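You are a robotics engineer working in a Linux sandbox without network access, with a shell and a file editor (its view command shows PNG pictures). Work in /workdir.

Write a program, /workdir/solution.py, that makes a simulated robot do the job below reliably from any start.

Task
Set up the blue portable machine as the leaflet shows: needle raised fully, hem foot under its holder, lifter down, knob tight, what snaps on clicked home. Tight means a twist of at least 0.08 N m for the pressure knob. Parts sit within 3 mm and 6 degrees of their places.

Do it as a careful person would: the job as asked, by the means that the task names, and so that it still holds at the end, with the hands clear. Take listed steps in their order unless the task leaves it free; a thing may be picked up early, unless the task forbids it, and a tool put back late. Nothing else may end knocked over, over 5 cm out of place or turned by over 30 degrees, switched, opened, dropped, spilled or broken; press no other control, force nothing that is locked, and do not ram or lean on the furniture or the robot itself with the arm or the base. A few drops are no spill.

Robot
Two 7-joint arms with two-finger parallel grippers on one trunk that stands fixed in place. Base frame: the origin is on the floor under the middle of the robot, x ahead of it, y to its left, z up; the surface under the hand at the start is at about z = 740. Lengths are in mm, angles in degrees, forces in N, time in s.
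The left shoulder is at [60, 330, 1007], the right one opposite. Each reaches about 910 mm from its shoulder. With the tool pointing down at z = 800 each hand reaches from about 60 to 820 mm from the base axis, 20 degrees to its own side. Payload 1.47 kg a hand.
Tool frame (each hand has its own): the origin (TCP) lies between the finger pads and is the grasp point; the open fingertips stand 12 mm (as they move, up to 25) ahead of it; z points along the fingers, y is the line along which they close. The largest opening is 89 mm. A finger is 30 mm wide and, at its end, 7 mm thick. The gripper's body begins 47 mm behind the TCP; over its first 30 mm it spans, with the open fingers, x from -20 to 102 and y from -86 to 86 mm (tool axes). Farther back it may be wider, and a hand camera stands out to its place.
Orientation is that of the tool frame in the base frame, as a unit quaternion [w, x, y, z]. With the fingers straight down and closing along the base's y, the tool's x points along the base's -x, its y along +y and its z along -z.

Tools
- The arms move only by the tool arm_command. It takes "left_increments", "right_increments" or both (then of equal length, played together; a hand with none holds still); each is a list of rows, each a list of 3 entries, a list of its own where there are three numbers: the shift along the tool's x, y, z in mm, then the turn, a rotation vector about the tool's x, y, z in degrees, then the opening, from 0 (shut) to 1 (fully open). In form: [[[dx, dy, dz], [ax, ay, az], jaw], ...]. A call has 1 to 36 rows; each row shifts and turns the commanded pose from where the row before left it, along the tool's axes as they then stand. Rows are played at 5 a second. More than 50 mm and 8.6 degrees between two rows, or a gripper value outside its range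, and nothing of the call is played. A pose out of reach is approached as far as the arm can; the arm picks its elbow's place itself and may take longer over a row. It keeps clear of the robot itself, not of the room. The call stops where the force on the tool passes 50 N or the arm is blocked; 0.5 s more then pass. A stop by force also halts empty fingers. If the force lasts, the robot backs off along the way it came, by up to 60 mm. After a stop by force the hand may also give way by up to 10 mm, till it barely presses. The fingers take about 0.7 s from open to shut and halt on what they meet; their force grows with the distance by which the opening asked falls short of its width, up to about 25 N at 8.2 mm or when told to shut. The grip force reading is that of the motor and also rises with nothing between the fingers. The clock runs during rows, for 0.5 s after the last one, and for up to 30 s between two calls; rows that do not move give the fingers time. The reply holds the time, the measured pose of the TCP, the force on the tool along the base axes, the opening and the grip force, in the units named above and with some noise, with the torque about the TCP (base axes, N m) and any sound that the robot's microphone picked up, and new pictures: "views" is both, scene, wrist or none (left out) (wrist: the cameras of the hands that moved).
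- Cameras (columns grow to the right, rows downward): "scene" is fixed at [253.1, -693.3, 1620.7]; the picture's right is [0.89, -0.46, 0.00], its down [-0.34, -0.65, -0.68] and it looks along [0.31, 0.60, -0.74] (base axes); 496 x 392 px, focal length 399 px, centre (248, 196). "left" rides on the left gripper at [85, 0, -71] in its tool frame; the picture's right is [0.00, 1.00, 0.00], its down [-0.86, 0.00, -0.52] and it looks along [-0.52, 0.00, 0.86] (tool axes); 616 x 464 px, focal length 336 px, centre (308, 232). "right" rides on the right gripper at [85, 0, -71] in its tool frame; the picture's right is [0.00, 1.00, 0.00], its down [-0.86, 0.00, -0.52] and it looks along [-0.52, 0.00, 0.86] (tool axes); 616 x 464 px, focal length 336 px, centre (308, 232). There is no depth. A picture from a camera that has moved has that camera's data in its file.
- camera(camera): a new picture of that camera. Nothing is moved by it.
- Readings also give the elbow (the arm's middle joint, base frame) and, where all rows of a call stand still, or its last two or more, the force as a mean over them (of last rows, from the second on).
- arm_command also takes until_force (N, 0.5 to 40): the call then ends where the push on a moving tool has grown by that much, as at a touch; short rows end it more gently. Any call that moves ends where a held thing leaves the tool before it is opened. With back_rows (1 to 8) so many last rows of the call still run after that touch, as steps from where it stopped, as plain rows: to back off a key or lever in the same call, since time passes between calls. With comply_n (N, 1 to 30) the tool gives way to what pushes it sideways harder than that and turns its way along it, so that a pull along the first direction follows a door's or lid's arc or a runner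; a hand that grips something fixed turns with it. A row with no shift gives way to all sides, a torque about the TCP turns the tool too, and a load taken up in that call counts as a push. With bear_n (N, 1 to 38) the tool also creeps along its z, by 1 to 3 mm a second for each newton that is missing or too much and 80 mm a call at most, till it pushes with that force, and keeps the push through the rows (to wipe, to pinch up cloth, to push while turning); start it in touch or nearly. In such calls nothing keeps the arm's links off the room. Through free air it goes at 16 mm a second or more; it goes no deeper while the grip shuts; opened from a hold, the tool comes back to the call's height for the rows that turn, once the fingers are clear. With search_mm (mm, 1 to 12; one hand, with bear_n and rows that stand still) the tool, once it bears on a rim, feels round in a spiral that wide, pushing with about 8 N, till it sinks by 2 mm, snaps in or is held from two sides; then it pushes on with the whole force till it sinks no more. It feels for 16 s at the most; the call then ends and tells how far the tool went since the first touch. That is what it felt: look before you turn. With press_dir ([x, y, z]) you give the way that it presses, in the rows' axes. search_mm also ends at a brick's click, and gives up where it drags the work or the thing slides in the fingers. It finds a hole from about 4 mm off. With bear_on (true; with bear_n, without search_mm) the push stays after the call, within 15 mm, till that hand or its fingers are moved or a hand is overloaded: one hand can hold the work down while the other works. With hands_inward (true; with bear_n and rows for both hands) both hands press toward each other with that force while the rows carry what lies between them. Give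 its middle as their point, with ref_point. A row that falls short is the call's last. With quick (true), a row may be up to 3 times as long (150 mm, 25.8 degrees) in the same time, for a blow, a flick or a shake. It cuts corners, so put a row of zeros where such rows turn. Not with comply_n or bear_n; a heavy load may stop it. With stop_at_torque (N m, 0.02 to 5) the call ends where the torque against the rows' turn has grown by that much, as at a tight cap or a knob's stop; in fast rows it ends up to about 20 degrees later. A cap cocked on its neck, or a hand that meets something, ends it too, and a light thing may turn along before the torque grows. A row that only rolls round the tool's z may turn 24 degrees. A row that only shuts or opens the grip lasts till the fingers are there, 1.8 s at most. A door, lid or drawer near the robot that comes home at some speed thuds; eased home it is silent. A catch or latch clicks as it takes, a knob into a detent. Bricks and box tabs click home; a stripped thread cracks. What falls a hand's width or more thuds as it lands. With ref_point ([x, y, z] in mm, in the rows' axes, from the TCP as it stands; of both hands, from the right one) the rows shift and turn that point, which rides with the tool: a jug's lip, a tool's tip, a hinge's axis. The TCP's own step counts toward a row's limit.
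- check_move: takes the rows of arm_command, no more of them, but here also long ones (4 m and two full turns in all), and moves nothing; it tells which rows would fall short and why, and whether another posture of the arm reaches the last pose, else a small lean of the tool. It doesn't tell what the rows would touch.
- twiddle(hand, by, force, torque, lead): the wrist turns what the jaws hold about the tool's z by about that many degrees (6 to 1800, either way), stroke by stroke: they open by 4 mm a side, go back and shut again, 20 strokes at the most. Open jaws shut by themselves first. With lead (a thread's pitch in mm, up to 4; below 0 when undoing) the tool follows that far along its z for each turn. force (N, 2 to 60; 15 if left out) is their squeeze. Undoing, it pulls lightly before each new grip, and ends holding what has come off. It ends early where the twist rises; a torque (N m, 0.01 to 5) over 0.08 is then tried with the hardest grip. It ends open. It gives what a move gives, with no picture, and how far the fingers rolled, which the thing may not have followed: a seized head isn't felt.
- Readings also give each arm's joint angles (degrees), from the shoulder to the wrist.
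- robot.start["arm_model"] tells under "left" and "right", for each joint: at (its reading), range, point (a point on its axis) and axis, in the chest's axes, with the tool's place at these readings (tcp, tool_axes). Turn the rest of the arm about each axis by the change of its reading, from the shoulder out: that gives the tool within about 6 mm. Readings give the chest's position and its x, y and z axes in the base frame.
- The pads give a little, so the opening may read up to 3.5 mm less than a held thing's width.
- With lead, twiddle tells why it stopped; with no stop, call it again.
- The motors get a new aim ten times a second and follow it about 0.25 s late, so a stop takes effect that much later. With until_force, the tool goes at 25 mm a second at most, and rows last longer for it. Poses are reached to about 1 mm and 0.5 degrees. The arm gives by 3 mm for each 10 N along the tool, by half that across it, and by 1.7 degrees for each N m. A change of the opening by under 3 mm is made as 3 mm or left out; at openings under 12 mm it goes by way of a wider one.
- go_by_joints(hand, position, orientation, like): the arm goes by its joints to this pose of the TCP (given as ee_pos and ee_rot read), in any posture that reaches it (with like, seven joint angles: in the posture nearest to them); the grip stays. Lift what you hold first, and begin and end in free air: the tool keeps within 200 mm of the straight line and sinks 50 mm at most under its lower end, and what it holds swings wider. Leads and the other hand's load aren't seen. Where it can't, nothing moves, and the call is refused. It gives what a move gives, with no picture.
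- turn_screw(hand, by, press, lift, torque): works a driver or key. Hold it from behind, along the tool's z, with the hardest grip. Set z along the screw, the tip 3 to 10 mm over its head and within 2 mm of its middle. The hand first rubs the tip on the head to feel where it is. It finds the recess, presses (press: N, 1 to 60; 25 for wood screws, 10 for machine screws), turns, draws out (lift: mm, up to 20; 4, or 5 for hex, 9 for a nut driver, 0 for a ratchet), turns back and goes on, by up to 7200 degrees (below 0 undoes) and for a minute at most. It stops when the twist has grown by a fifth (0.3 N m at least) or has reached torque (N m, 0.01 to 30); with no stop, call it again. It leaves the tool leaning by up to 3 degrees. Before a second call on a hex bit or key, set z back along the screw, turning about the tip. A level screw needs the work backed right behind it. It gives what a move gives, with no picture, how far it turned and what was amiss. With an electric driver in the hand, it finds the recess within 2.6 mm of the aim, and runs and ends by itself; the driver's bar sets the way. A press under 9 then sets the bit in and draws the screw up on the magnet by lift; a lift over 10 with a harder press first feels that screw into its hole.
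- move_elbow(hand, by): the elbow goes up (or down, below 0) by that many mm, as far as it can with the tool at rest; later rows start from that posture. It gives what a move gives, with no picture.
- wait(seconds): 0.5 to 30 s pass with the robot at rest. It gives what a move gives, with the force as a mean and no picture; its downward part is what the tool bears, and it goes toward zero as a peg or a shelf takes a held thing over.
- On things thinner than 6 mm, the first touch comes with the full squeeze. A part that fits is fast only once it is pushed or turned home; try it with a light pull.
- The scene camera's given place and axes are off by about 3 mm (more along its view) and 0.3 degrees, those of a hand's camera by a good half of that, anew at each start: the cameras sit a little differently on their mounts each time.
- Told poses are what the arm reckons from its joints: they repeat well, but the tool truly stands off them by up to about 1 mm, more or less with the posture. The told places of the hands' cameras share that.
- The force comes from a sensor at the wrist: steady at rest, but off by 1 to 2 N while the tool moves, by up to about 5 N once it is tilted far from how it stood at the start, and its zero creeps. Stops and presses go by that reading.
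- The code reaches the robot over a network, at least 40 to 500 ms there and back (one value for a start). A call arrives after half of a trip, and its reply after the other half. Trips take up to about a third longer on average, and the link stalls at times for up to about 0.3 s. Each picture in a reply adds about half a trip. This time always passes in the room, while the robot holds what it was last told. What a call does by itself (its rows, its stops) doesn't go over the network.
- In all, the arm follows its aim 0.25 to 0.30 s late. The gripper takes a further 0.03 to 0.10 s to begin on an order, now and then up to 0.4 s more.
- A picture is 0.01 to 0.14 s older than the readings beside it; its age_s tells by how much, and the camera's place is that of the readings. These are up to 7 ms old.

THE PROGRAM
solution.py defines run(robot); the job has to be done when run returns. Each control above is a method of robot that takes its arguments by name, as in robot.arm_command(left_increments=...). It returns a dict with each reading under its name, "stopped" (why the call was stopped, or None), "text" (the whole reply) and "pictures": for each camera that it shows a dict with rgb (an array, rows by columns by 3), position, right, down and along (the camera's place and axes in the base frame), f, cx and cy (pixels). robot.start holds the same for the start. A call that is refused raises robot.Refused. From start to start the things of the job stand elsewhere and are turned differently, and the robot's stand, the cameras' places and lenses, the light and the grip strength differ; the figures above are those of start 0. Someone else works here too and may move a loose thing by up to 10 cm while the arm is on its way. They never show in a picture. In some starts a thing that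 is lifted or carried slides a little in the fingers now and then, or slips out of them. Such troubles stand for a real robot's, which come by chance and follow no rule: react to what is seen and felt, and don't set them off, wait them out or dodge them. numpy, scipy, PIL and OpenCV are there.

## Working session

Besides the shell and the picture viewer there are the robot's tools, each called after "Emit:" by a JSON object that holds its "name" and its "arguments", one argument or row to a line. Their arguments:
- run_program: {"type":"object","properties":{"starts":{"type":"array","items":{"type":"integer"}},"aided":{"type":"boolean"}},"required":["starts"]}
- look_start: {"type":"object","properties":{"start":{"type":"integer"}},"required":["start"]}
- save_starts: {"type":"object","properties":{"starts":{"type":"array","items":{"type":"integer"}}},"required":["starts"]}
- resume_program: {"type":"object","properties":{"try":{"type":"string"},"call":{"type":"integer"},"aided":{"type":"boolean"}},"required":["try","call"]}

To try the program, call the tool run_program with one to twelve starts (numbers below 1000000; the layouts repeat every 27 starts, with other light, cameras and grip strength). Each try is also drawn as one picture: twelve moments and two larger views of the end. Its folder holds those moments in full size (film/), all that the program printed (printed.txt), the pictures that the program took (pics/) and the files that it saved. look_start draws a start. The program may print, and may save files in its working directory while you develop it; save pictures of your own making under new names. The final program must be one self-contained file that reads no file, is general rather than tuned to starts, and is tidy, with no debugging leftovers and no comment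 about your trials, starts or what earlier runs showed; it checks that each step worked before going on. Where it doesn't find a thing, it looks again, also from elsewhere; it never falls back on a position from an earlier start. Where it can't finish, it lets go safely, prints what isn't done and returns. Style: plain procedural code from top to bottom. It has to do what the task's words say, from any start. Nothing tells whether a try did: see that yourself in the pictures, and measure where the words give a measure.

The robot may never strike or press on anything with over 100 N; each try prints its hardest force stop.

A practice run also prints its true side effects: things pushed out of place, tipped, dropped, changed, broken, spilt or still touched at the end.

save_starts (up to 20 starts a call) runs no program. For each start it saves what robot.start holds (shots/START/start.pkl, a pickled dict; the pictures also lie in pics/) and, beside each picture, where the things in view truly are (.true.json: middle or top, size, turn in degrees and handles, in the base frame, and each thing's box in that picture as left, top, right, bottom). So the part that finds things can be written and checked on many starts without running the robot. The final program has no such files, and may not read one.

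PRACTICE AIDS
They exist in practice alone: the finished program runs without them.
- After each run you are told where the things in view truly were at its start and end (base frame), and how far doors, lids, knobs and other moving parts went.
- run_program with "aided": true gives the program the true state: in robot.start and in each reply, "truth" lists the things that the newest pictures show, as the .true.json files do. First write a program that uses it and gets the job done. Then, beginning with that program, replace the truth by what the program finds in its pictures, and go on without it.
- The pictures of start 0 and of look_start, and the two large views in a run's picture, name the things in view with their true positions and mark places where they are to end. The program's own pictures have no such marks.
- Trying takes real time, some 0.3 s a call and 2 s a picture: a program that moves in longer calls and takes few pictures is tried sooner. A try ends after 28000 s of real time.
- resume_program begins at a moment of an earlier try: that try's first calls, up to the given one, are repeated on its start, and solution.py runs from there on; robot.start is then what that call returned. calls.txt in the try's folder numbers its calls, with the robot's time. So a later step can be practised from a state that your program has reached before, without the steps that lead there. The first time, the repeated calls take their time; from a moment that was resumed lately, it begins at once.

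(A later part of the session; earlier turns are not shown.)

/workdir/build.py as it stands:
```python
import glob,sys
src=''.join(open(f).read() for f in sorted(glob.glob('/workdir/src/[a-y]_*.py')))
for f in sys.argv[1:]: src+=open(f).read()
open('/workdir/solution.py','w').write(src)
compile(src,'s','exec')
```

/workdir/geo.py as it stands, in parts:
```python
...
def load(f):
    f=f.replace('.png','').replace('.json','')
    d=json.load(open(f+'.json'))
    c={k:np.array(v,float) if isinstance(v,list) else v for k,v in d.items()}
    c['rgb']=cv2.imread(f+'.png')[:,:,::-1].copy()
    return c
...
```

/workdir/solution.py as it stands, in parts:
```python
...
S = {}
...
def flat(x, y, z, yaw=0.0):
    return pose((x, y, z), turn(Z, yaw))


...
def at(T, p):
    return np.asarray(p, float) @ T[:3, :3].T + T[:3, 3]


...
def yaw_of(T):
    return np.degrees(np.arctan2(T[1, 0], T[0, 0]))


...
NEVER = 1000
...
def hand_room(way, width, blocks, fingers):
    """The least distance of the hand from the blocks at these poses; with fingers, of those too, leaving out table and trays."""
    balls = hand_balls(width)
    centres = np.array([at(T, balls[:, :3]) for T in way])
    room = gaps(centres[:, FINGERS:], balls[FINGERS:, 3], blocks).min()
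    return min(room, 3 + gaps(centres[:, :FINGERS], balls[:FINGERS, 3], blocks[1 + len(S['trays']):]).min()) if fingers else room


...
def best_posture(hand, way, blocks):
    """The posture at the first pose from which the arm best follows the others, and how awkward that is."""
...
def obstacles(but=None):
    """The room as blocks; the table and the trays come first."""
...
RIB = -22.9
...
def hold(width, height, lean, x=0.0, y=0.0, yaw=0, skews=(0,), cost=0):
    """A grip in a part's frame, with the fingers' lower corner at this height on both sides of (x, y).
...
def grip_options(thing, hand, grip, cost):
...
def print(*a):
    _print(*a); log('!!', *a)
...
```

Emit:
{"name": "run_program", "arguments": {
  "starts": [20,21,22,23,24,25,26,28,29,30]
}}

```text
start 20: the program ran to its end; ended at 185 s after 96 calls; force stops 0; side effects: none; picture: runs/042_start20/film.png
truly, at the start (base frame, mm): bobbin case middle [571.0, 412.0, 750.0], turned -95.0 degrees; wound bobbin middle [555.0, 344.0, 750.0], turned -95.0 degrees; bed extension middle [428.0, 99.0, 765.0], turned -146.0 degrees; rolled hem foot middle [496.0, 421.0, 758.0], turned -95.0 degrees; spool felt middle [595.0, -296.0, 754.0], turned -65.0 degrees; cotton reel middle [709.0, -243.0, 765.0], turned -65.0 degrees; spool felt middle [623.0, -355.0, 754.0], turned -65.0 degrees; cotton reel middle [736.0, -302.0, 765.0], turned -65.0 degrees; hook cover middle [778.0, 63.0, 746.0], turned -37.0 degrees; unwound bobbin middle [495.0, 349.0, 750.0], turned -95.0 degrees; pressure knob middle [605.0, 322.0, 752.0], turned -95.0 degrees; spool post middle [763.0, -218.0, 784.0], turned -65.0 degrees; spool cap middle [652.0, -270.0, 751.0], turned -65.0 degrees; spool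 post middle [784.0, -263.0, 784.0], turned -65.0 degrees; spool cap middle [679.0, -329.0, 751.0], turned -65.0 degrees; balance wheel middle [648.0, -140.0, 926.0], turned to -0.0 degrees (shut 0.0, open 200.0)
truly, at the end (base frame, mm): bobbin case middle [593.0, 136.0, 785.0], turned -136.0 degrees; wound bobbin middle [593.0, 136.0, 788.0], turned -71.0 degrees; bed extension middle [428.0, 99.0, 765.0], turned -146.0 degrees; rolled hem foot middle [496.0, 421.0, 758.0], turned -95.0 degrees; spool felt middle [595.0, -296.0, 754.0], turned -65.0 degrees; cotton reel middle [709.0, -243.0, 765.0], turned -65.0 degrees; spool felt middle [623.0, -355.0, 754.0], turned -65.0 degrees; cotton reel middle [736.0, -302.0, 765.0], turned -65.0 degrees; hook cover middle [778.0, 63.0, 746.0], turned -37.0 degrees; pressure knob middle [605.0, 322.0, 752.0], turned -95.0 degrees; spool post middle [763.0, -218.0, 784.0], turned -65.0 degrees; spool cap middle [652.0, -270.0, 751.0], turned -65.0 degrees; spool post middle [784.0, -263.0, 784.0], turned -65.0 degrees; spool cap middle [679.0, -329.0, 751.0], turned -65.0 degrees; balance wheel middle [648.0, -140.0, 926.0], turned to -0.0 degrees (shut 0.0, open 200.0); foot lifter middle [611.0, 73.0, 890.0], turned to 0.2 degrees (shut 0.0, open 50.0)
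truly, parts that move: balance wheel turns from 0 (shut) to 200 (open) degrees: -0 at the start, -0 to -0 on the way, -0 at the end; foot lifter turns from 0 (shut) to 50 (open) degrees: 0.1 at the start, 0.1 to 0.2 on the way, 0.2 at the end; needle rod slides from -1 (shut) to 21 (open) mm: -0 at the start, -0 to -0 on the way, -0 at the end
Trying again: no arm reaches the hook cover
Trying again: no arm reaches the hook cover
Trying again: no arm reaches the hook cover
Trying again: no arm reaches the hook cover
Trying again: no arm reaches the hook cover
Trying again: no arm reaches the hook cover
Trying again: no arm reaches the hook cover
Trying again: no arm reaches the hook cover
Giving up: no arm reaches the hook cover. Not done: hook cover, bed extension, empty bobbin, pressure knob, left spool post, right spool post, left felt, right felt, red reel, yellow reel, left spool cap, right spool cap, needle, hem foot, lifter.

start 21: the program ran to its end; ended at 1176 s after 799 calls; force stops 0; side effects: none; picture: runs/042_start21/film.png
truly, at the start (base frame, mm): bobbin case middle [549.0, 283.0, 750.0], turned -88.0 degrees; wound bobbin middle [541.0, 213.0, 750.0], turned -88.0 degrees; bed extension middle [468.0, -54.0, 765.0], turned 156.0 degrees; rolled hem foot middle [474.0, 282.0, 758.0], turned -88.0 degrees; spool felt middle [523.0, -367.0, 754.0], turned -107.0 degrees; cotton reel middle [643.0, -404.0, 765.0], turned -107.0 degrees; spool felt middle [505.0, -430.0, 754.0], turned -107.0 degrees; cotton reel middle [624.0, -466.0, 765.0], turned -107.0 degrees; hook cover middle [666.0, 339.0, 757.0], turned -32.0 degrees; unwound bobbin middle [481.0, 211.0, 750.0], turned -88.0 degrees; pressure knob middle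 [594.0, 197.0, 752.0], turned -88.0 degrees; spool post middle [700.0, -421.0, 784.0], turned -107.0 degrees; spool cap middle [583.0, -385.0, 751.0], turned -107.0 degrees; spool post middle [686.0, -469.0, 784.0], turned -107.0 degrees; spool cap middle [564.0, -448.0, 751.0], turned -107.0 degrees; balance wheel middle [648.0, -289.0, 926.0], turned to -0.0 degrees (shut 0.0, open 200.0)
truly, at the end (base frame, mm): bed extension middle [626.0, 56.0, 777.0], turned -90.0 degrees; rolled hem foot middle [639.0, -14.0, 805.0], turned -89.0 degrees; spool felt middle [649.0, -187.0, 995.0], turned -119.0 degrees; cotton reel middle [648.0, -134.0, 1018.0], turned -96.0 degrees; spool felt middle [648.0, -133.0, 995.0], turned -97.0 degrees; cotton reel middle [649.0, -188.0, 1018.0], turned -70.0 degrees; hook cover middle [592.0, -15.0, 804.0], turned -90.0 degrees; unwound bobbin middle [642.0, -235.0, 986.0], turned -133.0 degrees; pressure knob middle [649.0, -11.0, 988.0], turned -105.0 degrees; spool post middle [648.0, -187.0, 1017.0], turned -85.0 degrees; spool cap middle [648.0, -187.0, 1047.0], turned -71.0 degrees; spool post middle [648.0, -133.0, 1017.0], turned -78.0 degrees; spool cap middle [648.0, -133.0, 1047.0], turned -105.0 degrees; balance wheel middle [647.0, -290.0, 926.0], turned to 98.2 degrees (shut 0.0, open 200.0); portable machine middle [625.0, -96.0, 866.0], turned -90.0 degrees; foot lifter middle [627.0, -77.0, 855.0], turned to 50.0 degrees (shut 0.0, open 50.0)
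truly, parts that move: balance wheel turns from 0 (shut) to 200 (open) degrees: -0 at the start, -0 to 98.2 on the way, 98.2 at the end; foot lifter turns from 0 (shut) to 50 (open) degrees: 0.1 at the start, 0.1 to 50 on the way, 50 at the end; needle rod slides from -1 (shut) to 21 (open) mm: -0 at the start, -0 to -0 on the way, -0 at the end; foot holder slides from 0 (shut) to 9 (open) mm: 0 at the start, 0 to 0.1 on the way, 0.1 at the end

start 22: the program ran to its end; ended at 1633 s after 925 calls; force stops 0; side effects: none; picture: runs/042_start22/film.png
truly, at the start (base frame, mm): bobbin case middle [538.0, 468.0, 750.0], turned -108.0 degrees; wound bobbin middle [507.0, 404.0, 750.0], turned -108.0 degrees; bed extension middle [458.0, 156.0, 765.0], turned 3.0 degrees; rolled hem foot middle [466.0, 492.0, 758.0], turned -108.0 degrees; spool felt middle [482.0, -157.0, 754.0], turned -93.0 degrees; cotton reel middle [607.0, -163.0, 765.0], turned -93.0 degrees; spool felt middle [479.0, -222.0, 754.0], turned -93.0 degrees; cotton reel middle [604.0, -228.0, 765.0], turned -93.0 degrees; hook cover middle [463.0, 289.0, 746.0], turned -56.0 degrees; unwound bobbin middle [450.0, 423.0, 750.0], turned -108.0 degrees; pressure knob middle [551.0, 372.0, 752.0], turned -108.0 degrees; spool post middle [667.0, -167.0, 784.0], turned -93.0 degrees; spool cap middle [544.0, -160.0, 751.0], turned -93.0 degrees; spool post middle [665.0, -216.0, 784.0], turned -93.0 degrees; spool cap middle [541.0, -225.0, 751.0], turned -93.0 degrees; balance wheel middle [648.0, -90.0, 926.0], turned to -0.0 degrees (shut 0.0, open 200.0)
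truly, at the end (base frame, mm): bed extension middle [626.0, 256.0, 777.0], turned -90.0 degrees; rolled hem foot middle [640.0, 185.0, 805.0], turned -90.0 degrees; cotton reel middle [650.0, 68.0, 1018.0], turned -105.0 degrees; cotton reel middle [649.0, 12.0, 1018.0], turned -49.0 degrees; hook cover middle [593.0, 185.0, 804.0], turned -90.0 degrees; unwound bobbin middle [643.0, -35.0, 986.0], turned 159.0 degrees; pressure knob middle [649.0, 189.0, 988.0], turned -122.0 degrees; spool cap middle [649.0, 13.0, 1047.0], turned -29.0 degrees; spool cap middle [649.0, 67.0, 1047.0], turned -28.0 degrees; balance wheel middle [648.0, -90.0, 926.0], turned to 99.8 degrees (shut 0.0, open 200.0); foot lifter middle [627.0, 123.0, 855.0], turned to 50.0 degrees (shut 0.0, open 50.0); foot holder middle [650.0, 185.0, 832.0], slid to 9.0 (shut 0.0, open 9.0); hook parts tray middle [537.0, 431.0, 748.0], turned -108.0 degrees; spool parts tray middle [570.0, -206.0, 748.0], turned -93.0 degrees; portable machine middle [626.0, 104.0, 866.0], turned -90.0 degrees
truly, parts that move: balance wheel turns from 0 (shut) to 200 (open) degrees: -0 at the start, -0 to 99.9 on the way, 99.8 at the end; foot lifter turns from 0 (shut) to 50 (open) degrees: 0.1 at the start, 0.1 to 50 on the way, 50 at the end; needle rod slides from -1 (shut) to 21 (open) mm: -0 at the start, -0 to -0 on the way, -0 at the end; foot holder slides from 0 (shut) to 9 (open) mm: 0 at the start, 0 to 9 on the way, 9 at the end
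Trying again: no arm reaches the place of the bed extension

start 23: the program ran to its end; ended at 1323 s after 811 calls; force stops 0; side effects: none; picture: runs/042_start23/film.png
truly, at the start (base frame, mm): bobbin case middle [621.0, 440.0, 750.0], turned -88.0 degrees; wound bobbin middle [613.0, 370.0, 750.0], turned -88.0 degrees; bed extension middle [420.0, 80.0, 765.0], turned -6.0 degrees; rolled hem foot middle [545.0, 439.0, 758.0], turned -88.0 degrees; spool felt middle [385.0, -185.0, 754.0], turned -89.0 degrees; cotton reel middle [510.0, -184.0, 765.0], turned -89.0 degrees; spool felt middle [386.0, -250.0, 754.0], turned -89.0 degrees; cotton reel middle [511.0, -249.0, 765.0], turned -89.0 degrees; hook cover middle [305.0, 153.0, 746.0], turned -13.0 degrees; unwound bobbin middle [553.0, 368.0, 750.0], turned -88.0 degrees; pressure knob middle [666.0, 355.0, 752.0], turned -88.0 degrees; spool post middle [570.0, -183.0, 784.0], turned -89.0 degrees; spool cap middle [447.0, -185.0, 751.0], turned -89.0 degrees; spool post middle [571.0, -233.0, 784.0], turned -89.0 degrees; spool cap middle [448.0, -250.0, 751.0], turned -89.0 degrees; balance wheel middle [648.0, -90.0, 926.0], turned to -0.0 degrees (shut 0.0, open 200.0)
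truly, at the end (base frame, mm): bed extension middle [627.0, 256.0, 777.0], turned -90.0 degrees; rolled hem foot middle [639.0, 185.0, 805.0], turned -90.0 degrees; cotton reel middle [648.0, 67.0, 1018.0], turned -34.0 degrees; cotton reel middle [649.0, 13.0, 1018.0], turned -14.0 degrees; hook cover middle [593.0, 185.0, 804.0], turned -90.0 degrees; unwound bobbin middle [643.0, -35.0, 986.0], turned -103.0 degrees; pressure knob middle [649.0, 189.0, 988.0], turned -72.0 degrees; spool cap middle [649.0, 13.0, 1047.0], turned -84.0 degrees; spool cap middle [649.0, 67.0, 1047.0], turned -22.0 degrees; balance wheel middle [648.0, -90.0, 926.0], turned to 99.6 degrees (shut 0.0, open 200.0); foot lifter middle [627.0, 123.0, 855.0], turned to 50.0 degrees (shut 0.0, open 50.0); foot holder middle [650.0, 185.0, 832.0], slid to 9.0 (shut 0.0, open 9.0); spool parts tray middle [475.0, -229.0, 748.0], turned -89.0 degrees; portable machine middle [626.0, 104.0, 866.0], turned -90.0 degrees; hook parts tray middle [632.0, 406.0, 748.0], turned -88.0 degrees
truly, parts that move: balance wheel turns from 0 (shut) to 200 (open) degrees: -0 at the start, -0 to 99.6 on the way, 99.6 at the end; foot lifter turns from 0 (shut) to 50 (open) degrees: 0.1 at the start, 0.1 to 50 on the way, 50 at the end; needle rod slides from -1 (shut) to 21 (open) mm: -0 at the start, -0 to -0 on the way, -0 at the end; foot holder slides from 0 (shut) to 9 (open) mm: 0.1 at the start, 0.1 to 9 on the way, 9 at the end

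start 24: the program ran to its end; ended at 1231 s after 830 calls; force stops 0; side effects: none; picture: runs/042_start24/film.png
truly, at the start (base frame, mm): bobbin case middle [556.0, 311.0, 750.0], turned -70.0 degrees; wound bobbin middle [571.0, 242.0, 750.0], turned -70.0 degrees; bed extension middle [456.0, -165.0, 765.0], turned 64.0 degrees; rolled hem foot middle [484.0, 286.0, 758.0], turned -70.0 degrees; spool felt middle [631.0, -349.0, 754.0], turned -110.0 degrees; cotton reel middle [749.0, -392.0, 765.0], turned -110.0 degrees; spool felt middle [609.0, -410.0, 754.0], turned -110.0 degrees; cotton reel middle [727.0, -453.0, 765.0], turned -110.0 degrees; hook cover middle [851.0, 73.0, 746.0], turned 135.0 degrees; unwound bobbin middle [514.0, 222.0, 750.0], turned -70.0 degrees; pressure knob middle [625.0, 244.0, 752.0], turned -70.0 degrees; spool post middle [805.0, -412.0, 784.0], turned -110.0 degrees; spool cap middle [689.0, -370.0, 751.0], turned -110.0 degrees; spool post middle [788.0, -459.0, 784.0], turned -110.0 degrees; spool cap middle [667.0, -431.0, 751.0], turned -110.0 degrees; hook parts tray middle [577.0, 282.0, 748.0], turned -70.0 degrees
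truly, at the end (base frame, mm): bed extension middle [675.0, 106.0, 777.0], turned -90.0 degrees; rolled hem foot middle [688.0, 36.0, 805.0], turned -89.0 degrees; cotton reel middle [698.0, -82.0, 1018.0], turned 172.0 degrees; spool felt middle [699.0, -137.0, 995.0], turned -30.0 degrees; cotton reel middle [700.0, -137.0, 1018.0], turned -72.0 degrees; hook cover middle [642.0, 35.0, 804.0], turned -90.0 degrees; unwound bobbin middle [693.0, -185.0, 986.0], turned -72.0 degrees; pressure knob middle [698.0, 39.0, 988.0], turned -41.0 degrees; spool cap middle [699.0, -137.0, 1047.0], turned -110.0 degrees; spool cap middle [699.0, -83.0, 1047.0], turned -81.0 degrees; balance wheel middle [698.0, -239.0, 926.0], turned to 100.4 degrees (shut 0.0, open 200.0); hook parts tray middle [577.0, 282.0, 748.0], turned -70.0 degrees; portable machine middle [675.0, -46.0, 866.0], turned -90.0 degrees
truly, parts that move: foot lifter turns from 0 (shut) to 50 (open) degrees: 0.1 at the start, 0.1 to 49.9 on the way, 49.9 at the end; balance wheel turns from 0 (shut) to 200 (open) degrees: -0 at the start, -0 to 100.4 on the way, 100.4 at the end; foot holder slides from 0 (shut) to 9 (open) mm: 0 at the start, 0 to 0.1 on the way, 0.1 at the end; needle rod slides from -1 (shut) to 21 (open) mm: -0 at the start, -0 to -0 on the way, -0 at the end

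start 25: the program ran to its end; ended at 1307 s after 787 calls; force stops 0; side effects: none; picture: runs/042_start25/film.png
truly, at the start (base frame, mm): bobbin case middle [664.0, 293.0, 750.0], turned -88.0 degrees; wound bobbin middle [657.0, 223.0, 750.0], turned -88.0 degrees; bed extension middle [456.0, -28.0, 765.0], turned 32.0 degrees; rolled hem foot middle [589.0, 291.0, 758.0], turned -88.0 degrees; spool felt middle [528.0, -323.0, 754.0], turned -110.0 degrees; cotton reel middle [646.0, -366.0, 765.0], turned -110.0 degrees; spool felt middle [506.0, -384.0, 754.0], turned -110.0 degrees; cotton reel middle [623.0, -427.0, 765.0], turned -110.0 degrees; hook cover middle [438.0, 178.0, 746.0], turned 91.0 degrees; unwound bobbin middle [597.0, 220.0, 750.0], turned -88.0 degrees; pressure knob middle [710.0, 208.0, 752.0], turned -88.0 degrees; spool post middle [702.0, -387.0, 784.0], turned -110.0 degrees; spool cap middle [587.0, -345.0, 751.0], turned -110.0 degrees; spool post middle [685.0, -434.0, 784.0], turned -110.0 degrees; spool cap middle [564.0, -406.0, 751.0], turned -110.0 degrees; balance wheel middle [698.0, -239.0, 926.0], turned to -0.0 degrees (shut 0.0, open 200.0)
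truly, at the end (base frame, mm): bed extension middle [676.0, 106.0, 777.0], turned -90.0 degrees; rolled hem foot middle [689.0, 36.0, 805.0], turned -90.0 degrees; spool felt middle [699.0, -137.0, 995.0], turned -30.0 degrees; cotton reel middle [699.0, -82.0, 1018.0], turned -85.0 degrees; spool felt middle [699.0, -83.0, 995.0], turned -53.0 degrees; cotton reel middle [700.0, -137.0, 1018.0], turned -65.0 degrees; hook cover middle [643.0, 35.0, 804.0], turned -90.0 degrees; unwound bobbin middle [693.0, -185.0, 986.0], turned -106.0 degrees; pressure knob middle [699.0, 39.0, 988.0], turned -87.0 degrees; spool post middle [699.0, -137.0, 1017.0], turned -99.0 degrees; spool cap middle [699.0, -137.0, 1047.0], turned -127.0 degrees; spool post middle [699.0, -83.0, 1017.0], turned -80.0 degrees; spool cap middle [699.0, -83.0, 1047.0], turned -35.0 degrees; balance wheel middle [698.0, -239.0, 926.0], turned to 99.7 degrees (shut 0.0, open 200.0); spool parts tray middle [598.0, -397.0, 748.0], turned -110.0 degrees; portable machine middle [676.0, -46.0, 866.0], turned -90.0 degrees
truly, parts that move: balance wheel turns from 0 (shut) to 200 (open) degrees: -0 at the start, -0 to 100.5 on the way, 99.7 at the end; foot lifter turns from 0 (shut) to 50 (open) degrees: 0.1 at the start, 0.1 to 49.9 on the way, 49.9 at the end; needle rod slides from -1 (shut) to 21 (open) mm: -0 at the start, -0 to -0 on the way, -0 at the end; foot holder slides from 0 (shut) to 9 (open) mm: 0.1 at the start, 0.1 to 0.1 on the way, 0.1 at the end

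start 26: the program ran to its end; ended at 1255 s after 788 calls; force stops 0; side effects: none; picture: runs/042_start26/film.png
truly, at the start (base frame, mm): bobbin case middle [600.0, 410.0, 750.0], turned -89.0 degrees; wound bobbin middle [591.0, 340.0, 750.0], turned -89.0 degrees; bed extension middle [454.0, 103.0, 765.0], turned -63.0 degrees; rolled hem foot middle [524.0, 410.0, 758.0], turned -89.0 degrees; spool felt middle [394.0, -190.0, 754.0], turned -90.0 degrees; cotton reel middle [519.0, -189.0, 765.0], turned -90.0 degrees; spool felt middle [394.0, -255.0, 754.0], turned -90.0 degrees; cotton reel middle [519.0, -254.0, 765.0], turned -90.0 degrees; hook cover middle [358.0, 294.0, 746.0], turned 73.0 degrees; unwound bobbin middle [531.0, 339.0, 750.0], turned -89.0 degrees; pressure knob middle [643.0, 324.0, 752.0], turned -89.0 degrees; spool post middle [579.0, -189.0, 784.0], turned -90.0 degrees; spool cap middle [456.0, -189.0, 751.0], turned -90.0 degrees; spool post middle [579.0, -239.0, 784.0], turned -90.0 degrees; spool cap middle [456.0, -254.0, 751.0], turned -90.0 degrees; balance wheel middle [648.0, -139.0, 926.0], turned to -0.0 degrees (shut 0.0, open 200.0)
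truly, at the end (base frame, mm): bed extension middle [626.0, 206.0, 777.0], turned -90.0 degrees; rolled hem foot middle [639.0, 136.0, 805.0], turned -89.0 degrees; cotton reel middle [649.0, 17.0, 1018.0], turned -119.0 degrees; cotton reel middle [650.0, -36.0, 1018.0], turned -104.0 degrees; hook cover middle [592.0, 135.0, 804.0], turned -90.0 degrees; unwound bobbin middle [643.0, -85.0, 986.0], turned -152.0 degrees; pressure knob middle [649.0, 139.0, 988.0], turned -114.0 degrees; spool cap middle [649.0, 17.0, 1047.0], turned -84.0 degrees; spool cap middle [649.0, -37.0, 1047.0], turned -119.0 degrees; balance wheel middle [648.0, -139.0, 926.0], turned to 98.7 degrees (shut 0.0, open 200.0); spool parts tray middle [484.0, -235.0, 748.0], turned -90.0 degrees; foot holder middle [650.0, 136.0, 832.0], slid to 9.0 (shut 0.0, open 9.0); foot lifter middle [627.0, 74.0, 855.0], turned to 50.0 degrees (shut 0.0, open 50.0); hook parts tray middle [610.0, 376.0, 748.0], turned -89.0 degrees
truly, parts that move: balance wheel turns from 0 (shut) to 200 (open) degrees: -0 at the start, -0 to 98.7 on the way, 98.7 at the end; foot lifter turns from 0 (shut) to 50 (open) degrees: 0.1 at the start, 0.1 to 50 on the way, 50 at the end; needle rod slides from -1 (shut) to 21 (open) mm: -0 at the start, -0 to -0 on the way, -0 at the end; foot holder slides from 0 (shut) to 9 (open) mm: 0 at the start, 0 to 9 on the way, 9 at the end

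start 28: the program ran to its end; ended at 1178 s after 797 calls; force stops 0; side effects: none; picture: runs/042_start28/film.png
truly, at the start (base frame, mm): bobbin case middle [570.0, 381.0, 750.0], turned -111.0 degrees; wound bobbin middle [535.0, 320.0, 750.0], turned -111.0 degrees; bed extension middle [405.0, 31.0, 765.0], turned -92.0 degrees; rolled hem foot middle [500.0, 410.0, 758.0], turned -111.0 degrees; spool felt middle [578.0, -271.0, 754.0], turned -107.0 degrees; cotton reel middle [698.0, -307.0, 765.0], turned -107.0 degrees; spool felt middle [559.0, -333.0, 754.0], turned -107.0 degrees; cotton reel middle [679.0, -369.0, 765.0], turned -107.0 degrees; hook cover middle [623.0, 439.0, 753.0], turned -96.0 degrees; unwound bobbin middle [479.0, 341.0, 750.0], turned -111.0 degrees; pressure knob middle [578.0, 285.0, 752.0], turned -111.0 degrees; spool post middle [755.0, -324.0, 784.0], turned -107.0 degrees; spool cap middle [637.0, -289.0, 751.0], turned -107.0 degrees; spool post middle [741.0, -372.0, 784.0], turned -107.0 degrees; spool cap middle [619.0, -351.0, 751.0], turned -107.0 degrees; foot lifter middle [611.0, 23.0, 890.0], turned to 0.1 degrees (shut 0.0, open 50.0)
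truly, at the end (base frame, mm): bed extension middle [626.0, 156.0, 777.0], turned -90.0 degrees; rolled hem foot middle [639.0, 86.0, 805.0], turned -90.0 degrees; cotton reel middle [649.0, -33.0, 1018.0], turned -93.0 degrees; spool felt middle [649.0, -87.0, 995.0], turned -115.0 degrees; cotton reel middle [647.0, -87.0, 1018.0], turned -82.0 degrees; hook cover middle [593.0, 85.0, 804.0], turned -90.0 degrees; unwound bobbin middle [642.0, -135.0, 986.0], turned 165.0 degrees; pressure knob middle [649.0, 89.0, 988.0], turned -154.0 degrees; spool cap middle [648.0, -87.0, 1047.0], turned -87.0 degrees; spool cap middle [648.0, -33.0, 1047.0], turned -79.0 degrees; balance wheel middle [647.0, -190.0, 926.0], turned to 98.9 degrees (shut 0.0, open 200.0); hook parts tray middle [566.0, 346.0, 748.0], turned -111.0 degrees; foot holder middle [650.0, 85.0, 832.0], slid to 9.0 (shut 0.0, open 9.0); foot lifter middle [627.0, 23.0, 855.0], turned to 49.9 degrees (shut 0.0, open 50.0); spool parts tray middle [651.0, -340.0, 748.0], turned -107.0 degrees; portable machine middle [626.0, 4.0, 866.0], turned -90.0 degrees
truly, parts that move: foot lifter turns from 0 (shut) to 50 (open) degrees: 0.1 at the start, 0.1 to 49.9 on the way, 49.9 at the end; balance wheel turns from 0 (shut) to 200 (open) degrees: -0 at the start, -0 to 98.9 on the way, 98.9 at the end; needle rod slides from -1 (shut) to 21 (open) mm: -0 at the start, -0 to -0 on the way, -0 at the end; foot holder slides from 0 (shut) to 9 (open) mm: 0.1 at the start, 0.1 to 9 on the way, 9 at the end

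start 29: the program ran to its end; ended at 1446 s after 826 calls; force stops 0; side effects: none; picture: runs/042_start29/film.png
truly, at the start (base frame, mm): bobbin case middle [539.0, 267.0, 750.0], turned -56.0 degrees; wound bobbin middle [569.0, 203.0, 750.0], turned -56.0 degrees; bed extension middle [396.0, -152.0, 765.0], turned 109.0 degrees; rolled hem foot middle [475.0, 226.0, 758.0], turned -56.0 degrees; spool felt middle [530.0, -336.0, 754.0], turned -94.0 degrees; cotton reel middle [654.0, -345.0, 765.0], turned -94.0 degrees; spool felt middle [525.0, -401.0, 754.0], turned -94.0 degrees; cotton reel middle [650.0, -410.0, 765.0], turned -94.0 degrees; hook cover middle [421.0, 286.0, 752.0], turned 68.0 degrees; unwound bobbin middle [519.0, 170.0, 750.0], turned -56.0 degrees; pressure knob middle [622.0, 218.0, 752.0], turned -56.0 degrees; spool post middle [714.0, -350.0, 784.0], turned -94.0 degrees; spool cap middle [591.0, -341.0, 751.0], turned -94.0 degrees; spool post middle [711.0, -400.0, 784.0], turned -94.0 degrees; spool cap middle [587.0, -406.0, 751.0], turned -94.0 degrees; foot lifter middle [611.0, -77.0, 890.0], turned to 0.1 degrees (shut 0.0, open 50.0)
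truly, at the end (base frame, mm): bed extension middle [624.0, 56.0, 777.0], turned -90.0 degrees; rolled hem foot middle [637.0, -13.0, 805.0], turned -89.0 degrees; spool felt middle [648.0, -187.0, 995.0], turned -125.0 degrees; cotton reel middle [647.0, -132.0, 1018.0], turned -119.0 degrees; spool felt middle [648.0, -133.0, 995.0], turned -87.0 degrees; cotton reel middle [648.0, -187.0, 1018.0], turned -63.0 degrees; hook cover middle [590.0, -15.0, 804.0], turned -90.0 degrees; unwound bobbin middle [642.0, -234.0, 986.0], turned -97.0 degrees; pressure knob middle [647.0, -10.0, 988.0], turned -72.0 degrees; spool post middle [647.0, -186.0, 1017.0], turned -99.0 degrees; spool cap middle [647.0, -186.0, 1047.0], turned -95.0 degrees; spool post middle [647.0, -132.0, 1017.0], turned -110.0 degrees; spool cap middle [647.0, -132.0, 1047.0], turned -53.0 degrees; balance wheel middle [647.0, -289.0, 926.0], turned to 101.0 degrees (shut 0.0, open 200.0); portable machine middle [624.0, -96.0, 866.0], turned -90.0 degrees; foot lifter middle [625.0, -76.0, 855.0], turned to 50.0 degrees (shut 0.0, open 50.0)
truly, parts that move: foot lifter turns from 0 (shut) to 50 (open) degrees: 0.1 at the start, 0.1 to 50 on the way, 50 at the end; balance wheel turns from 0 (shut) to 200 (open) degrees: -0 at the start, -0 to 101.4 on the way, 101 at the end; needle rod slides from -1 (shut) to 21 (open) mm: -0 at the start, -0 to -0 on the way, -0 at the end; foot holder slides from 0 (shut) to 9 (open) mm: 0 at the start, 0 to 9 on the way, 9 at the end

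start 30: the program ran to its end; ended at 1505 s after 924 calls; force stops 0; side effects: none; picture: runs/042_start30/film.png
truly, at the start (base frame, mm): bobbin case middle [602.0, 412.0, 750.0], turned -100.0 degrees; wound bobbin middle [580.0, 345.0, 750.0], turned -100.0 degrees; bed extension middle [522.0, 60.0, 765.0], turned -179.0 degrees; rolled hem foot middle [528.0, 426.0, 758.0], turned -100.0 degrees; spool felt middle [464.0, -245.0, 754.0], turned -73.0 degrees; cotton reel middle [583.0, -209.0, 765.0], turned -73.0 degrees; spool felt middle [482.0, -308.0, 754.0], turned -73.0 degrees; cotton reel middle [602.0, -272.0, 765.0], turned -73.0 degrees; hook cover middle [845.0, 75.0, 746.0], turned -141.0 degrees; unwound bobbin middle [521.0, 355.0, 750.0], turned -100.0 degrees; pressure knob middle [628.0, 319.0, 752.0], turned -100.0 degrees; spool post middle [641.0, -192.0, 784.0], turned -73.0 degrees; spool cap middle [523.0, -228.0, 751.0], turned -73.0 degrees; spool post middle [655.0, -240.0, 784.0], turned -73.0 degrees; spool cap middle [542.0, -290.0, 751.0], turned -73.0 degrees; balance wheel middle [698.0, -140.0, 926.0], turned to -0.0 degrees (shut 0.0, open 200.0)
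truly, at the end (base frame, mm): bed extension middle [669.0, 205.0, 777.0], turned -89.0 degrees; rolled hem foot middle [684.0, 136.0, 805.0], turned -88.0 degrees; cotton reel middle [697.0, 18.0, 1018.0], turned -83.0 degrees; cotton reel middle [698.0, -36.0, 1018.0], turned -40.0 degrees; hook cover middle [637.0, 134.0, 804.0], turned -89.0 degrees; unwound bobbin middle [693.0, -85.0, 986.0], turned -179.0 degrees; pressure knob middle [693.0, 139.0, 988.0], turned -71.0 degrees; spool cap middle [698.0, -37.0, 1047.0], turned -31.0 degrees; spool cap middle [696.0, 17.0, 1047.0], turned -18.0 degrees; balance wheel middle [699.0, -139.0, 926.0], turned to 99.2 degrees (shut 0.0, open 200.0); spool parts tray middle [563.0, -263.0, 748.0], turned -73.0 degrees; hook parts tray middle [605.0, 376.0, 748.0], turned -100.0 degrees; foot holder middle [695.0, 135.0, 832.0], slid to 9.0 (shut 0.0, open 9.0); foot lifter middle [673.0, 73.0, 855.0], turned to 49.9 degrees (shut 0.0, open 50.0)
truly, parts that move: balance wheel turns from 0 (shut) to 200 (open) degrees: -0 at the start, -0 to 99.3 on the way, 99.2 at the end; foot lifter turns from 0 (shut) to 50 (open) degrees: 0.1 at the start, 0.1 to 49.9 on the way, 49.9 at the end; needle rod slides from -1 (shut) to 21 (open) mm: -0 at the start, -0 to -0 on the way, -0 at the end; foot holder slides from 0 (shut) to 9 (open) mm: 0.1 at the start, 0.1 to 9 on the way, 9 at the end
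Trying again: the fingers met something on their way to the hook cover
Trying again: the hook cover does not go in
```

```bash
cd /workdir; python3 sm.py 42; grep -n -A12 "===== fit hook cover" runs/042_start20/log.txt | cut -c1-220; grep -n "^machine\|^notice" runs/042_start20/log.txt | cut -c1-330 | head
```

```text
-- 20
  hook cover 93 t 150 | 0 no arm reaches the hook cover | 0 no arm reaches the hook cover | 0 no arm reaches the hook cover | 0 no arm reaches the hook cover | 0 no arm reaches the hook cover | 0 no arm reaches the hook cover | 0 no arm reaches the hook cover | 0 no arm reaches the hook cover | 0 Giving up: no arm reaches the hook cover. Not done: hook cover, bed extension, empty bobbin, pressure knob, le
  END t 185 | 
-- 21
  hem foot 742 t 1097 | [0. -0.5 0. 0. 0. 0. ]
  END t 1176 | 
-- 22
  hook cover 98 t 175 | 123 regrip
  bed extension 180 t 323 | 216 noroute | 216 no arm reaches the place of the bed extension | 227 noroute | 237 noroute | 247 regrip
  hem foot 844 t 1532 | [0. -0.5 0. 0. 0. 0. ]
  END t 1632 | 
-- 23
  hem foot 751 t 1239 | [-0.5 -0.5 0. 0. 0. 0. ]
  END t 1323 | 
-- 24
  hook cover 87 t 120 | 129 moved [0. -1. -1.7 -3.6 0. 0. ] 0.93 | 137 regrip | 139 moved [0. -2.6 -4.6 -11.4 0. 0. ] 0.86
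  bed extension 187 t 270 | 215 moved [-0.4 0. -5. 0. 2.1 -0. ] 0.89 | 218 moved [-0.5 0. -4.9 0. 2.1 -0. ] 0.87
  hem foot 772 t 1162 | [0. 0.5 0. 0. 0. 0. ]
  END t 1231 | 
-- 25
  hem foot 727 t 1212 | [-0.5 0. 0. 0. 0. 0. ]
  END t 1307 | 
-- 26
  hem foot 737 t 1177 | [-0.5 0.5 0. 0. 0. 0. ]
  END t 1255 | 
-- 28
  left felt 468 t 747 | 499 moved [-0.4 0.1 -3.8 -0. -0. 0. ] 0.82
  hem foot 734 t 1095 | [-2. -0.5 0. 0. 0. 0. ]
  END t 1178 | 
-- 29
  hem foot 748 t 1319 | [-2.5 -0.5 0. 0. 0. 0. ] | [-1. -0.5 0. 0. 0. 0. ]
  END t 1446 | 
-- 30
  hook cover 101 t 155 | 132 the fingers met something on their way to the hook cover | 162 regrip | 207 the hook cover does not go in | 213 regrip | 215 moved [-0.5 0.2 -5.5 0. 0. 0.6] 0.94
  hem foot 859 t 1420 | [-0.5 -0.5 0. 0. 0. 0. ]
  END t 1505 | 
138:===== fit hook cover call 93 t 150 cpu 31
139-begin_at the hook cover 7.3s no arm reaches the hook cover
140-!! Trying again: no arm reaches the hook cover
141-begin_at the hook cover 6.9s no arm reaches the hook cover
142-!! Trying again: no arm reaches the hook cover
143-begin_at the hook cover 7.8s no arm reaches the hook cover
144-!! Trying again: no arm reaches the hook cover
145-begin_at the hook cover 7.8s no arm reaches the hook cover
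146-!! Trying again: no arm reaches the hook cover
147-begin_at the hook cover 7.9s no arm reaches the hook cover
148-!! Trying again: no arm reaches the hook cover
149-begin_at the hook cover 8.1s no arm reaches the hook cover
150-!! Trying again: no arm reaches the hook cover
18:machine [592.67, 136.25, 740.0, -0.09]
19:notice 7.3s bobbin(554,344,744|0 1.00 ) bobbin(494,350,744|0 0.99 ) extension(427,99,739|-56 0.95) post(782,-260,747|0 0.88) reel(734,-298,746|0 0.84 yellow) cap(677,-323,746|0 0.81) case(570,414,741|0 0.81) felt(594,-295,749|0 0.72) knob(604,322,743|0 0.64) foot(493,421,754|-10 0.62) post(761,-216,746|0 0.61) cover(776,64,74
25:notice 5.3s bobbin(495,348,743|0 1.00 ) extension(428,97,741|-56 0.97) bobbin(554,342,743|0 0.95 red) knob(549,334,745|0 0.50)
31:notice 5.4s post(762,-217,746|0 0.93) reel(734,-301,746|0 0.90 yellow) cap(677,-326,747|0 0.88) felt(595,-295,751|0 0.87) reel(707,-242,746|0 0.84 red) felt(622,-353,753|0 0.79) cap(650,-268,751|0 0.76)
37:notice 5.1s bobbin(495,349,743|0 0.99 ) bobbin(555,343,744|0 0.98 red) case(571,412,749|0 0.86) foot(496,420,758|-4 0.74) knob(605,322,744|0 0.69)
44:notice 1.2s bobbin(495,350,744|0 1.00 ) bobbin(555,344,745|0 1.00 red) case(571,413,745|0 0.95) knob(605,322,745|0 0.73)
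95:notice 1.1s bobbin(495,350,744|0 1.00 ) bobbin(555,344,744|0 1.00 red) knob(605,322,745|0 0.70)
```

View /workdir/runs/042_start20/film.png

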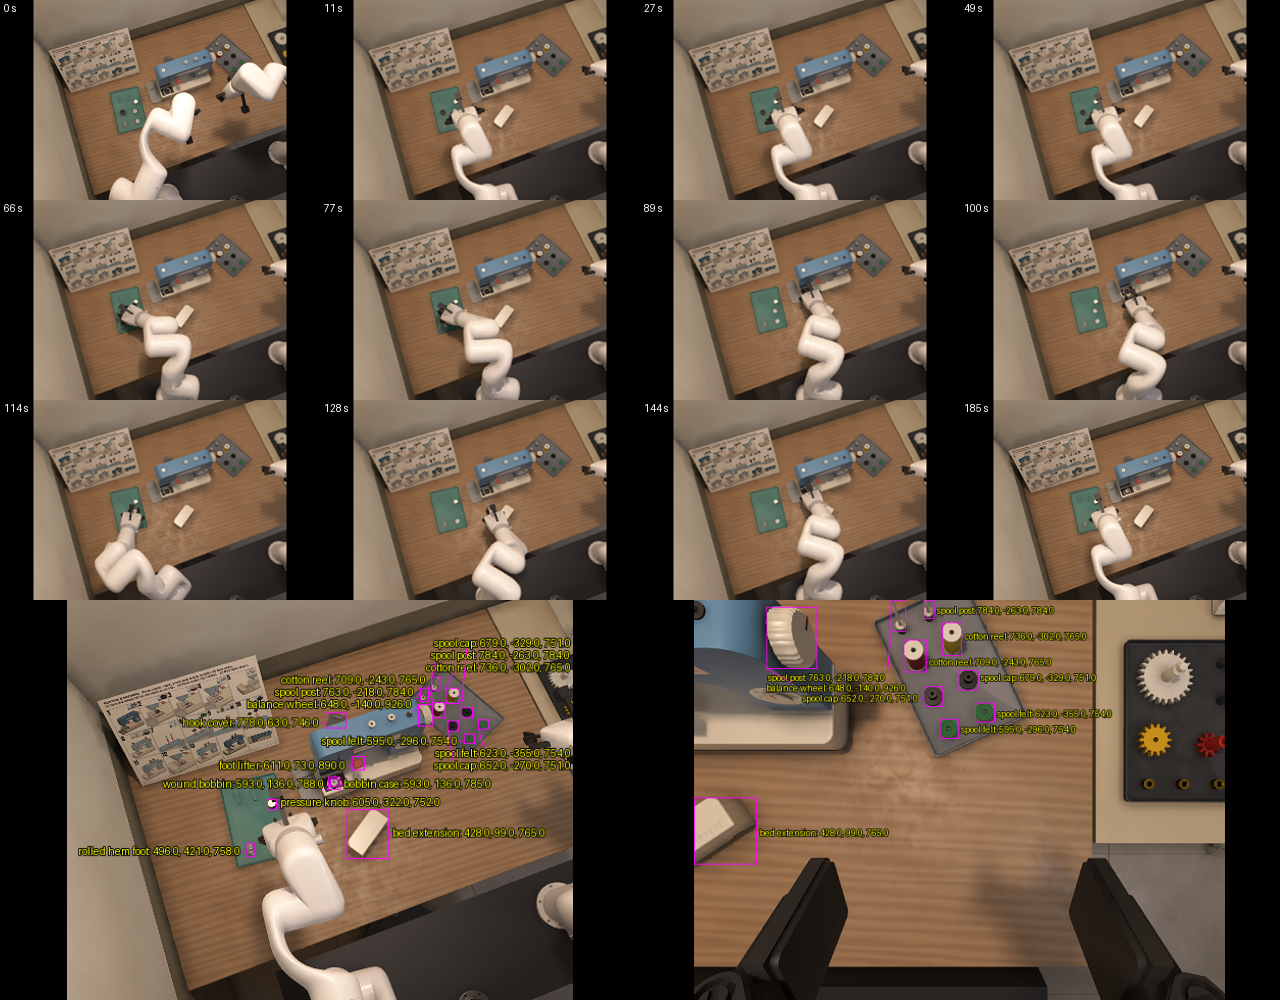

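```bash
cd /workdir && cat src/i_look.py && grep "^notice" runs/042_start20/log.txt | head -1
```

```text
# ---------------------------------------------------------------- looking around

AROUND = [(-40, 270, 340), (0, -390, 340), (-190, -20, 340), (200, 0, 470), (200, -260, 470),
          (-210, 270, 340), (-210, -320, 340), (60, 400, 340), (130, -480, 340), (-120, -560, 340)]
ON_MACHINE = [(10, 10, 210, BED), (10, -140, 230, BED), (55, -50, 230, TOP), (55, -170, 230, TOP), (30, 75, 230, 12)]


def bearing(hand, point):
    return np.degrees(np.arctan2(*(point - SHOULDER[hand])[1::-1]))


def ahead(T):
    """The level direction in which a leaning tool points."""
    return unit((T[:3, 0] + T[:3, 2]) * (1, 1, 0))


def view_pose(target, distance, R):
    """The tool's pose, with these axes, at which its camera looks at the target from that distance."""
    camera = pose(R=R) @ MOUNT
    return pose(target - camera[:3, 2] * distance - camera[:3, 3], R)


def look_at(target, distance, leans=(31, 40), hands=HANDS):
    options = [dict(hand=hand, way=[view_pose(target, distance + more, aim(heading, lean))], width=WIDEST,
                    cost=0.5 * abs(heading) + more + 3 * abs(lean - leans[0]) + 0.1 * np.linalg.norm(target - SHOULDER[hand]))
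               for hand in hands for lean in leans for heading in range(-75, 76, 15) for more in (0, 70)]
    hand = begin_at(options, 'a place to look from')['hand']
    if not S[hand]['held'] and S[hand]['jaw'] < WIDEST:
        jaws(hand, WIDEST)
    return look(hand)


def calibrate(hand):
    for shift in (0 * X, -50 * X, 60 * Z, 80 * X):
        go(hand, shifted(here(hand), shift))
        pic = look(hand)
        mount = mount_error(pic)
        if mount is not None:
            S[hand].update(mount=mount, cast=colour_cast(pic))
            return
    raise Trouble('the %s camera does not show its own fingers clearly' % hand)


def begin(robot):
    S.update(robot=robot, clicks=0, setbacks=0, machine=None, room=None, things=[], trays=[], fitted=[], placed=[], lost=None, sore=[])
    for hand in HANDS:
        S[hand] = dict(jaw=WIDEST, held=None, way=None, mount=np.zeros(6), cast=np.zeros(3))
    note(robot.start)
    for hand in HANDS:
        S[hand]['rest'] = S[hand]['joints']
    for hand in HANDS:
        rest = pose((440, 0.95 * SHOULDER[hand][1], 1130), aim(0, 31))
        S[hand]['rest'] = best_posture(hand, [rest], obstacles())[0]
        park(hand)
        calibrate(hand)
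        park(hand)


def find_machine():
    """Look down on the table till the machine's top shows whole; gives that picture."""
    for y in (30, 250, -250):
        target = vec(590, y, TABLE)
        for distance in (500, 540, 470):
            pic = look_at(target, distance)
            middle, M = machine_in(pic)
            if M is not None:
                S.update(machine=M, room=M if S['room'] is None else S['room'])
                return pic
            if middle is None:
                break
            target = vec(middle[0] - 30, middle[1], TABLE)
    raise Trouble('the blue machine is not to be seen')


def survey(x, y, distance, deck=0, kinds=PARTS):
    """Look for loose things around a point of the machine's frame."""
    target = at(S['machine'], (x, y, deck))
    leans = (52, 60) if deck == BED else (40, 31, 48) if x > 150 else (31, 40)
    try:
        notice(look_at(target, distance, leans), kinds if deck else PARTS, target, 230, deck)
    except Trouble as trouble:
        print('A view is left out:', trouble)


def thread_of(thing):
    return max(('red', 'yellow'), key=thing.get) if max(thing['red'], thing['yellow']) > 0.15 else None


def seek(step):
    """The known things that may be the step's part; till there is one, looks around, first where a part was last lost."""
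    views = [(*view, 0) for view in AROUND] + ON_MACHINE
    if S['lost'] is not None:
        views = sorted(views + [(*S['lost'][:2], 300, 0)], key=lambda view: np.linalg.norm(S['lost'][:2] - view[:2]))
    views += [(x + 40, y + 50, distance - 60, 0) for x, y, distance in AROUND]
    while True:
        things = [thing for thing in S['things'] if thing['kind'] == step['kind']]
        fitting = [thing for thing in things if thread_of(thing) == step.get('thread', thread_of(thing))]
        unsure = [thing for thing in things if not (thread_of(thing) or thing['checked'])]
        if any(thing['score'] > SURE or len(views) <= len(AROUND) for thing in fitting):
            return fitting
        if unsure:
            unsure[0]['checked'], spot = True, unsure[0]['T'][:3, 3]
            notice(look_at(spot, 200, (62, 0)), [step['kind']], spot, 130, unsure[0]['deck'])
        elif views:
            survey(*views.pop(0), [step['kind']])
        else:
            raise Trouble('the %s is not to be seen' % step['name'])


def find_marks(pic, centre, least=0.4):
    """Correct the machine's pose by what the picture shows of it around a point of its frame."""
    M = flat(*S['machine'][:2, 3], TABLE, yaw_of(S['machine']))
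    eye, marks = at(inv(M), pic['T'][:3, 3]), MARKS
    for kind, T in S['fitted']:
        if kind == 'cover':
            marks = marks[np.any(np.abs(marks[:, :2]) > (25, 37), 1) | (marks[:, 2] > TOP - 1)]
        marks = marks[in_sight(at(inv(T), marks[:, :3]), at(inv(T), eye), PARTS[kind])]
        marks = np.vstack([marks, placed(T, edges_seen(PARTS[kind], M @ T, pic))])
    marks = marks[np.all(np.abs(marks[:, :3] - centre) < (75, 75, 90), 1)]
    if centre[2] < TOP - 20:
        pic = masked(pic, M, BODY[:1])
        marks = marks[(marks[:, 2] > 25) | (centre[1] > 45)]

    def model(x):
        return placed(M @ pose(centre) @ flat(*x) @ pose(-centre), marks)

    grid = [vec(x, y, 0, 0) for x in np.arange(-6, 6.1, 0.75) for y in np.arange(-6, 6.1, 0.75)]
    support = edge_support(pic, np.array([model(x) for x in grid])) - 0.006 * np.linalg.norm(grid, axis=1)
    x, share = fit_edges([pic], lambda x: [model(x)], (3, 3, 0.6, 0.4), (3, 2, 1.5), grid[np.argmax(support)])
    if share < least:
        raise Moved('the machine does not show where it stood')
    S['machine'] = M @ pose(centre) @ flat(*x) @ pose(-centre)
    return x, share
notice 7.3s bobbin(554,344,744|0 1.00 ) bobbin(494,350,744|0 0.99 ) extension(427,99,739|-56 0.95) post(782,-260,747|0 0.88) reel(734,-298,746|0 0.84 yellow) cap(677,-323,746|0 0.81) case(570,414,741|0 0.81) felt(594,-295,749|0 0.72) knob(604,322,743|0 0.64) foot(493,421,754|-10 0.62) post(761,-216,746|0 0.61) cover(776,64,741|51 0.57)
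```

```bash
cd /workdir && ls runs/042_start20/state* && cat > tmp/t33.py <<'E'
import sys,pickle,glob; sys.path.insert(0,'.')
from solution import *
np.set_printoptions(precision=1,suppress=True,linewidth=200)
S.update(pickle.load(open('runs/042_start20/state_0093.pkl','rb')))
th=[t for t in S['things'] if t['kind']=='cover'][0]; print(th['T'][:3,3],yaw_of(th['T']))
bl=obstacles(th)
for flip in (0,180):
  t=dict(th,T=th['T']@flat(0,0,0,flip)); bl=obstacles(th)
  print('flip',flip,'rib at',at(t['T'],(0,RIB,0)))
  for head in range(-100,-39,6):
    row=[]
    for lean in (10,25,38,45,52,60):
        g=hold(25.2,4.4,lean,0,RIB,head-yaw_of(t['T']))
        best=None
        for o in grip_options(t,'left',g,0):
            room=min(hand_room(o['way'],o['width'],bl,True),hand_room(o['way'][:1],o['gape'],bl,True))
            c=best_posture('left',o['way'],bl)[1] if room>0 else 9999
            v=(c+o['cost']+NEVER*(room<2),room,c,o['cost'])
            if best is None or (min(v[0],5000),-v[1])<(min(best[0],5000),-best[1]): best=v
        row.append('%4d/%4d/%3d'%(best[1],min(best[2],9999),best[3]))
    print(head,' '.join(row))
E
python3 build.py; python3 tmp/t33.py
```

```text
runs/042_start20/state_0023.pkl
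runs/042_start20/state_0058.pkl
runs/042_start20/state_0093.pkl
[776.7  64.1 741.1] 51.97913502432324
flip 0 rib at [794.8  50.  741.2]
-100   26/9999/140   32/9999/140   31/9999/140   26/9999/120    6/9999/120  -13/9999/  0
-94   22/9999/140   25/9999/140   27/9999/140   28/9999/140   21/9999/120    1/9999/  0
-88   19/9999/140   18/1915/140   17/1274/140   16/1264/140    3/1234/  0   17/1249/  0
-82   17/9999/120   11/1257/140    7/2252/140    5/1211/140    5/ 170/140   10/ 146/  0
-76   17/9999/120    5/2281/140   14/1249/120   11/ 180/120    6/ 118/120    5/  91/  0
-70   19/9999/120    0/2256/140    8/1203/120   11/ 342/120    7/ 118/120    4/ 102/140
-64   21/9999/120   14/1318/120   -7/9999/120   -3/9999/120   -2/9999/120    0/9999/120
-58   13/1296/140    6/1272/120  -23/9999/120  -19/9999/120  -19/9999/120  -16/9999/120
-52    9/1350/140   -2/9999/120  -38/9999/120  -33/9999/120  -35/9999/120  -29/9999/  0
-46    4/2217/140   -9/9999/120  -50/9999/120  -45/9999/120  -47/9999/  0  -41/9999/  0
-40   32/9999/120  -15/9999/120  -61/9999/120  -58/9999/120  -60/9999/  0  -52/9999/  0
flip 180 rib at [758.7  78.2 741. ]
-100    7/9999/140    8/9999/  0   10/9999/  0   10/9999/  0    4/9999/  0   -6/9999/120
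-94    6/9999/140    7/9999/140    6/9999/  0    5/9999/  0    5/9999/  0    4/9999/  0
-88    6/9999/140    5/1742/140    3/ 123/140    1/  91/140    0/  95/  0    0/ 127/  0
-82    6/9999/140    5/1174/140    0/  86/140   -2/9999/140   -4/9999/140   -5/9999/  0
-76    6/9999/140    0/9999/140   -2/9999/140   -5/9999/140   -8/9999/140   -9/9999/  0
-70    7/9999/140  -10/9999/120   -9/9999/140  -14/9999/140  -18/9999/140  -16/9999/  0
-64    8/9999/140  -18/9999/  0  -20/9999/120  -21/9999/120  -27/9999/  0  -23/9999/  0
-58    6/1228/140  -26/9999/  0  -31/9999/120  -32/9999/  0  -35/9999/  0  -26/9999/  0
-52    3/1212/140  -31/9999/  0  -40/9999/120  -44/9999/  0  -40/9999/  0  -35/9999/  0
-46    0/1195/140  -34/9999/  0  -49/9999/120  -52/9999/  0  -40/9999/  0  -39/9999/  0
-40   -1/9999/  0  -39/9999/  0  -58/9999/120  -61/9999/  0  -51/9999/  0  -41/9999/  0
```

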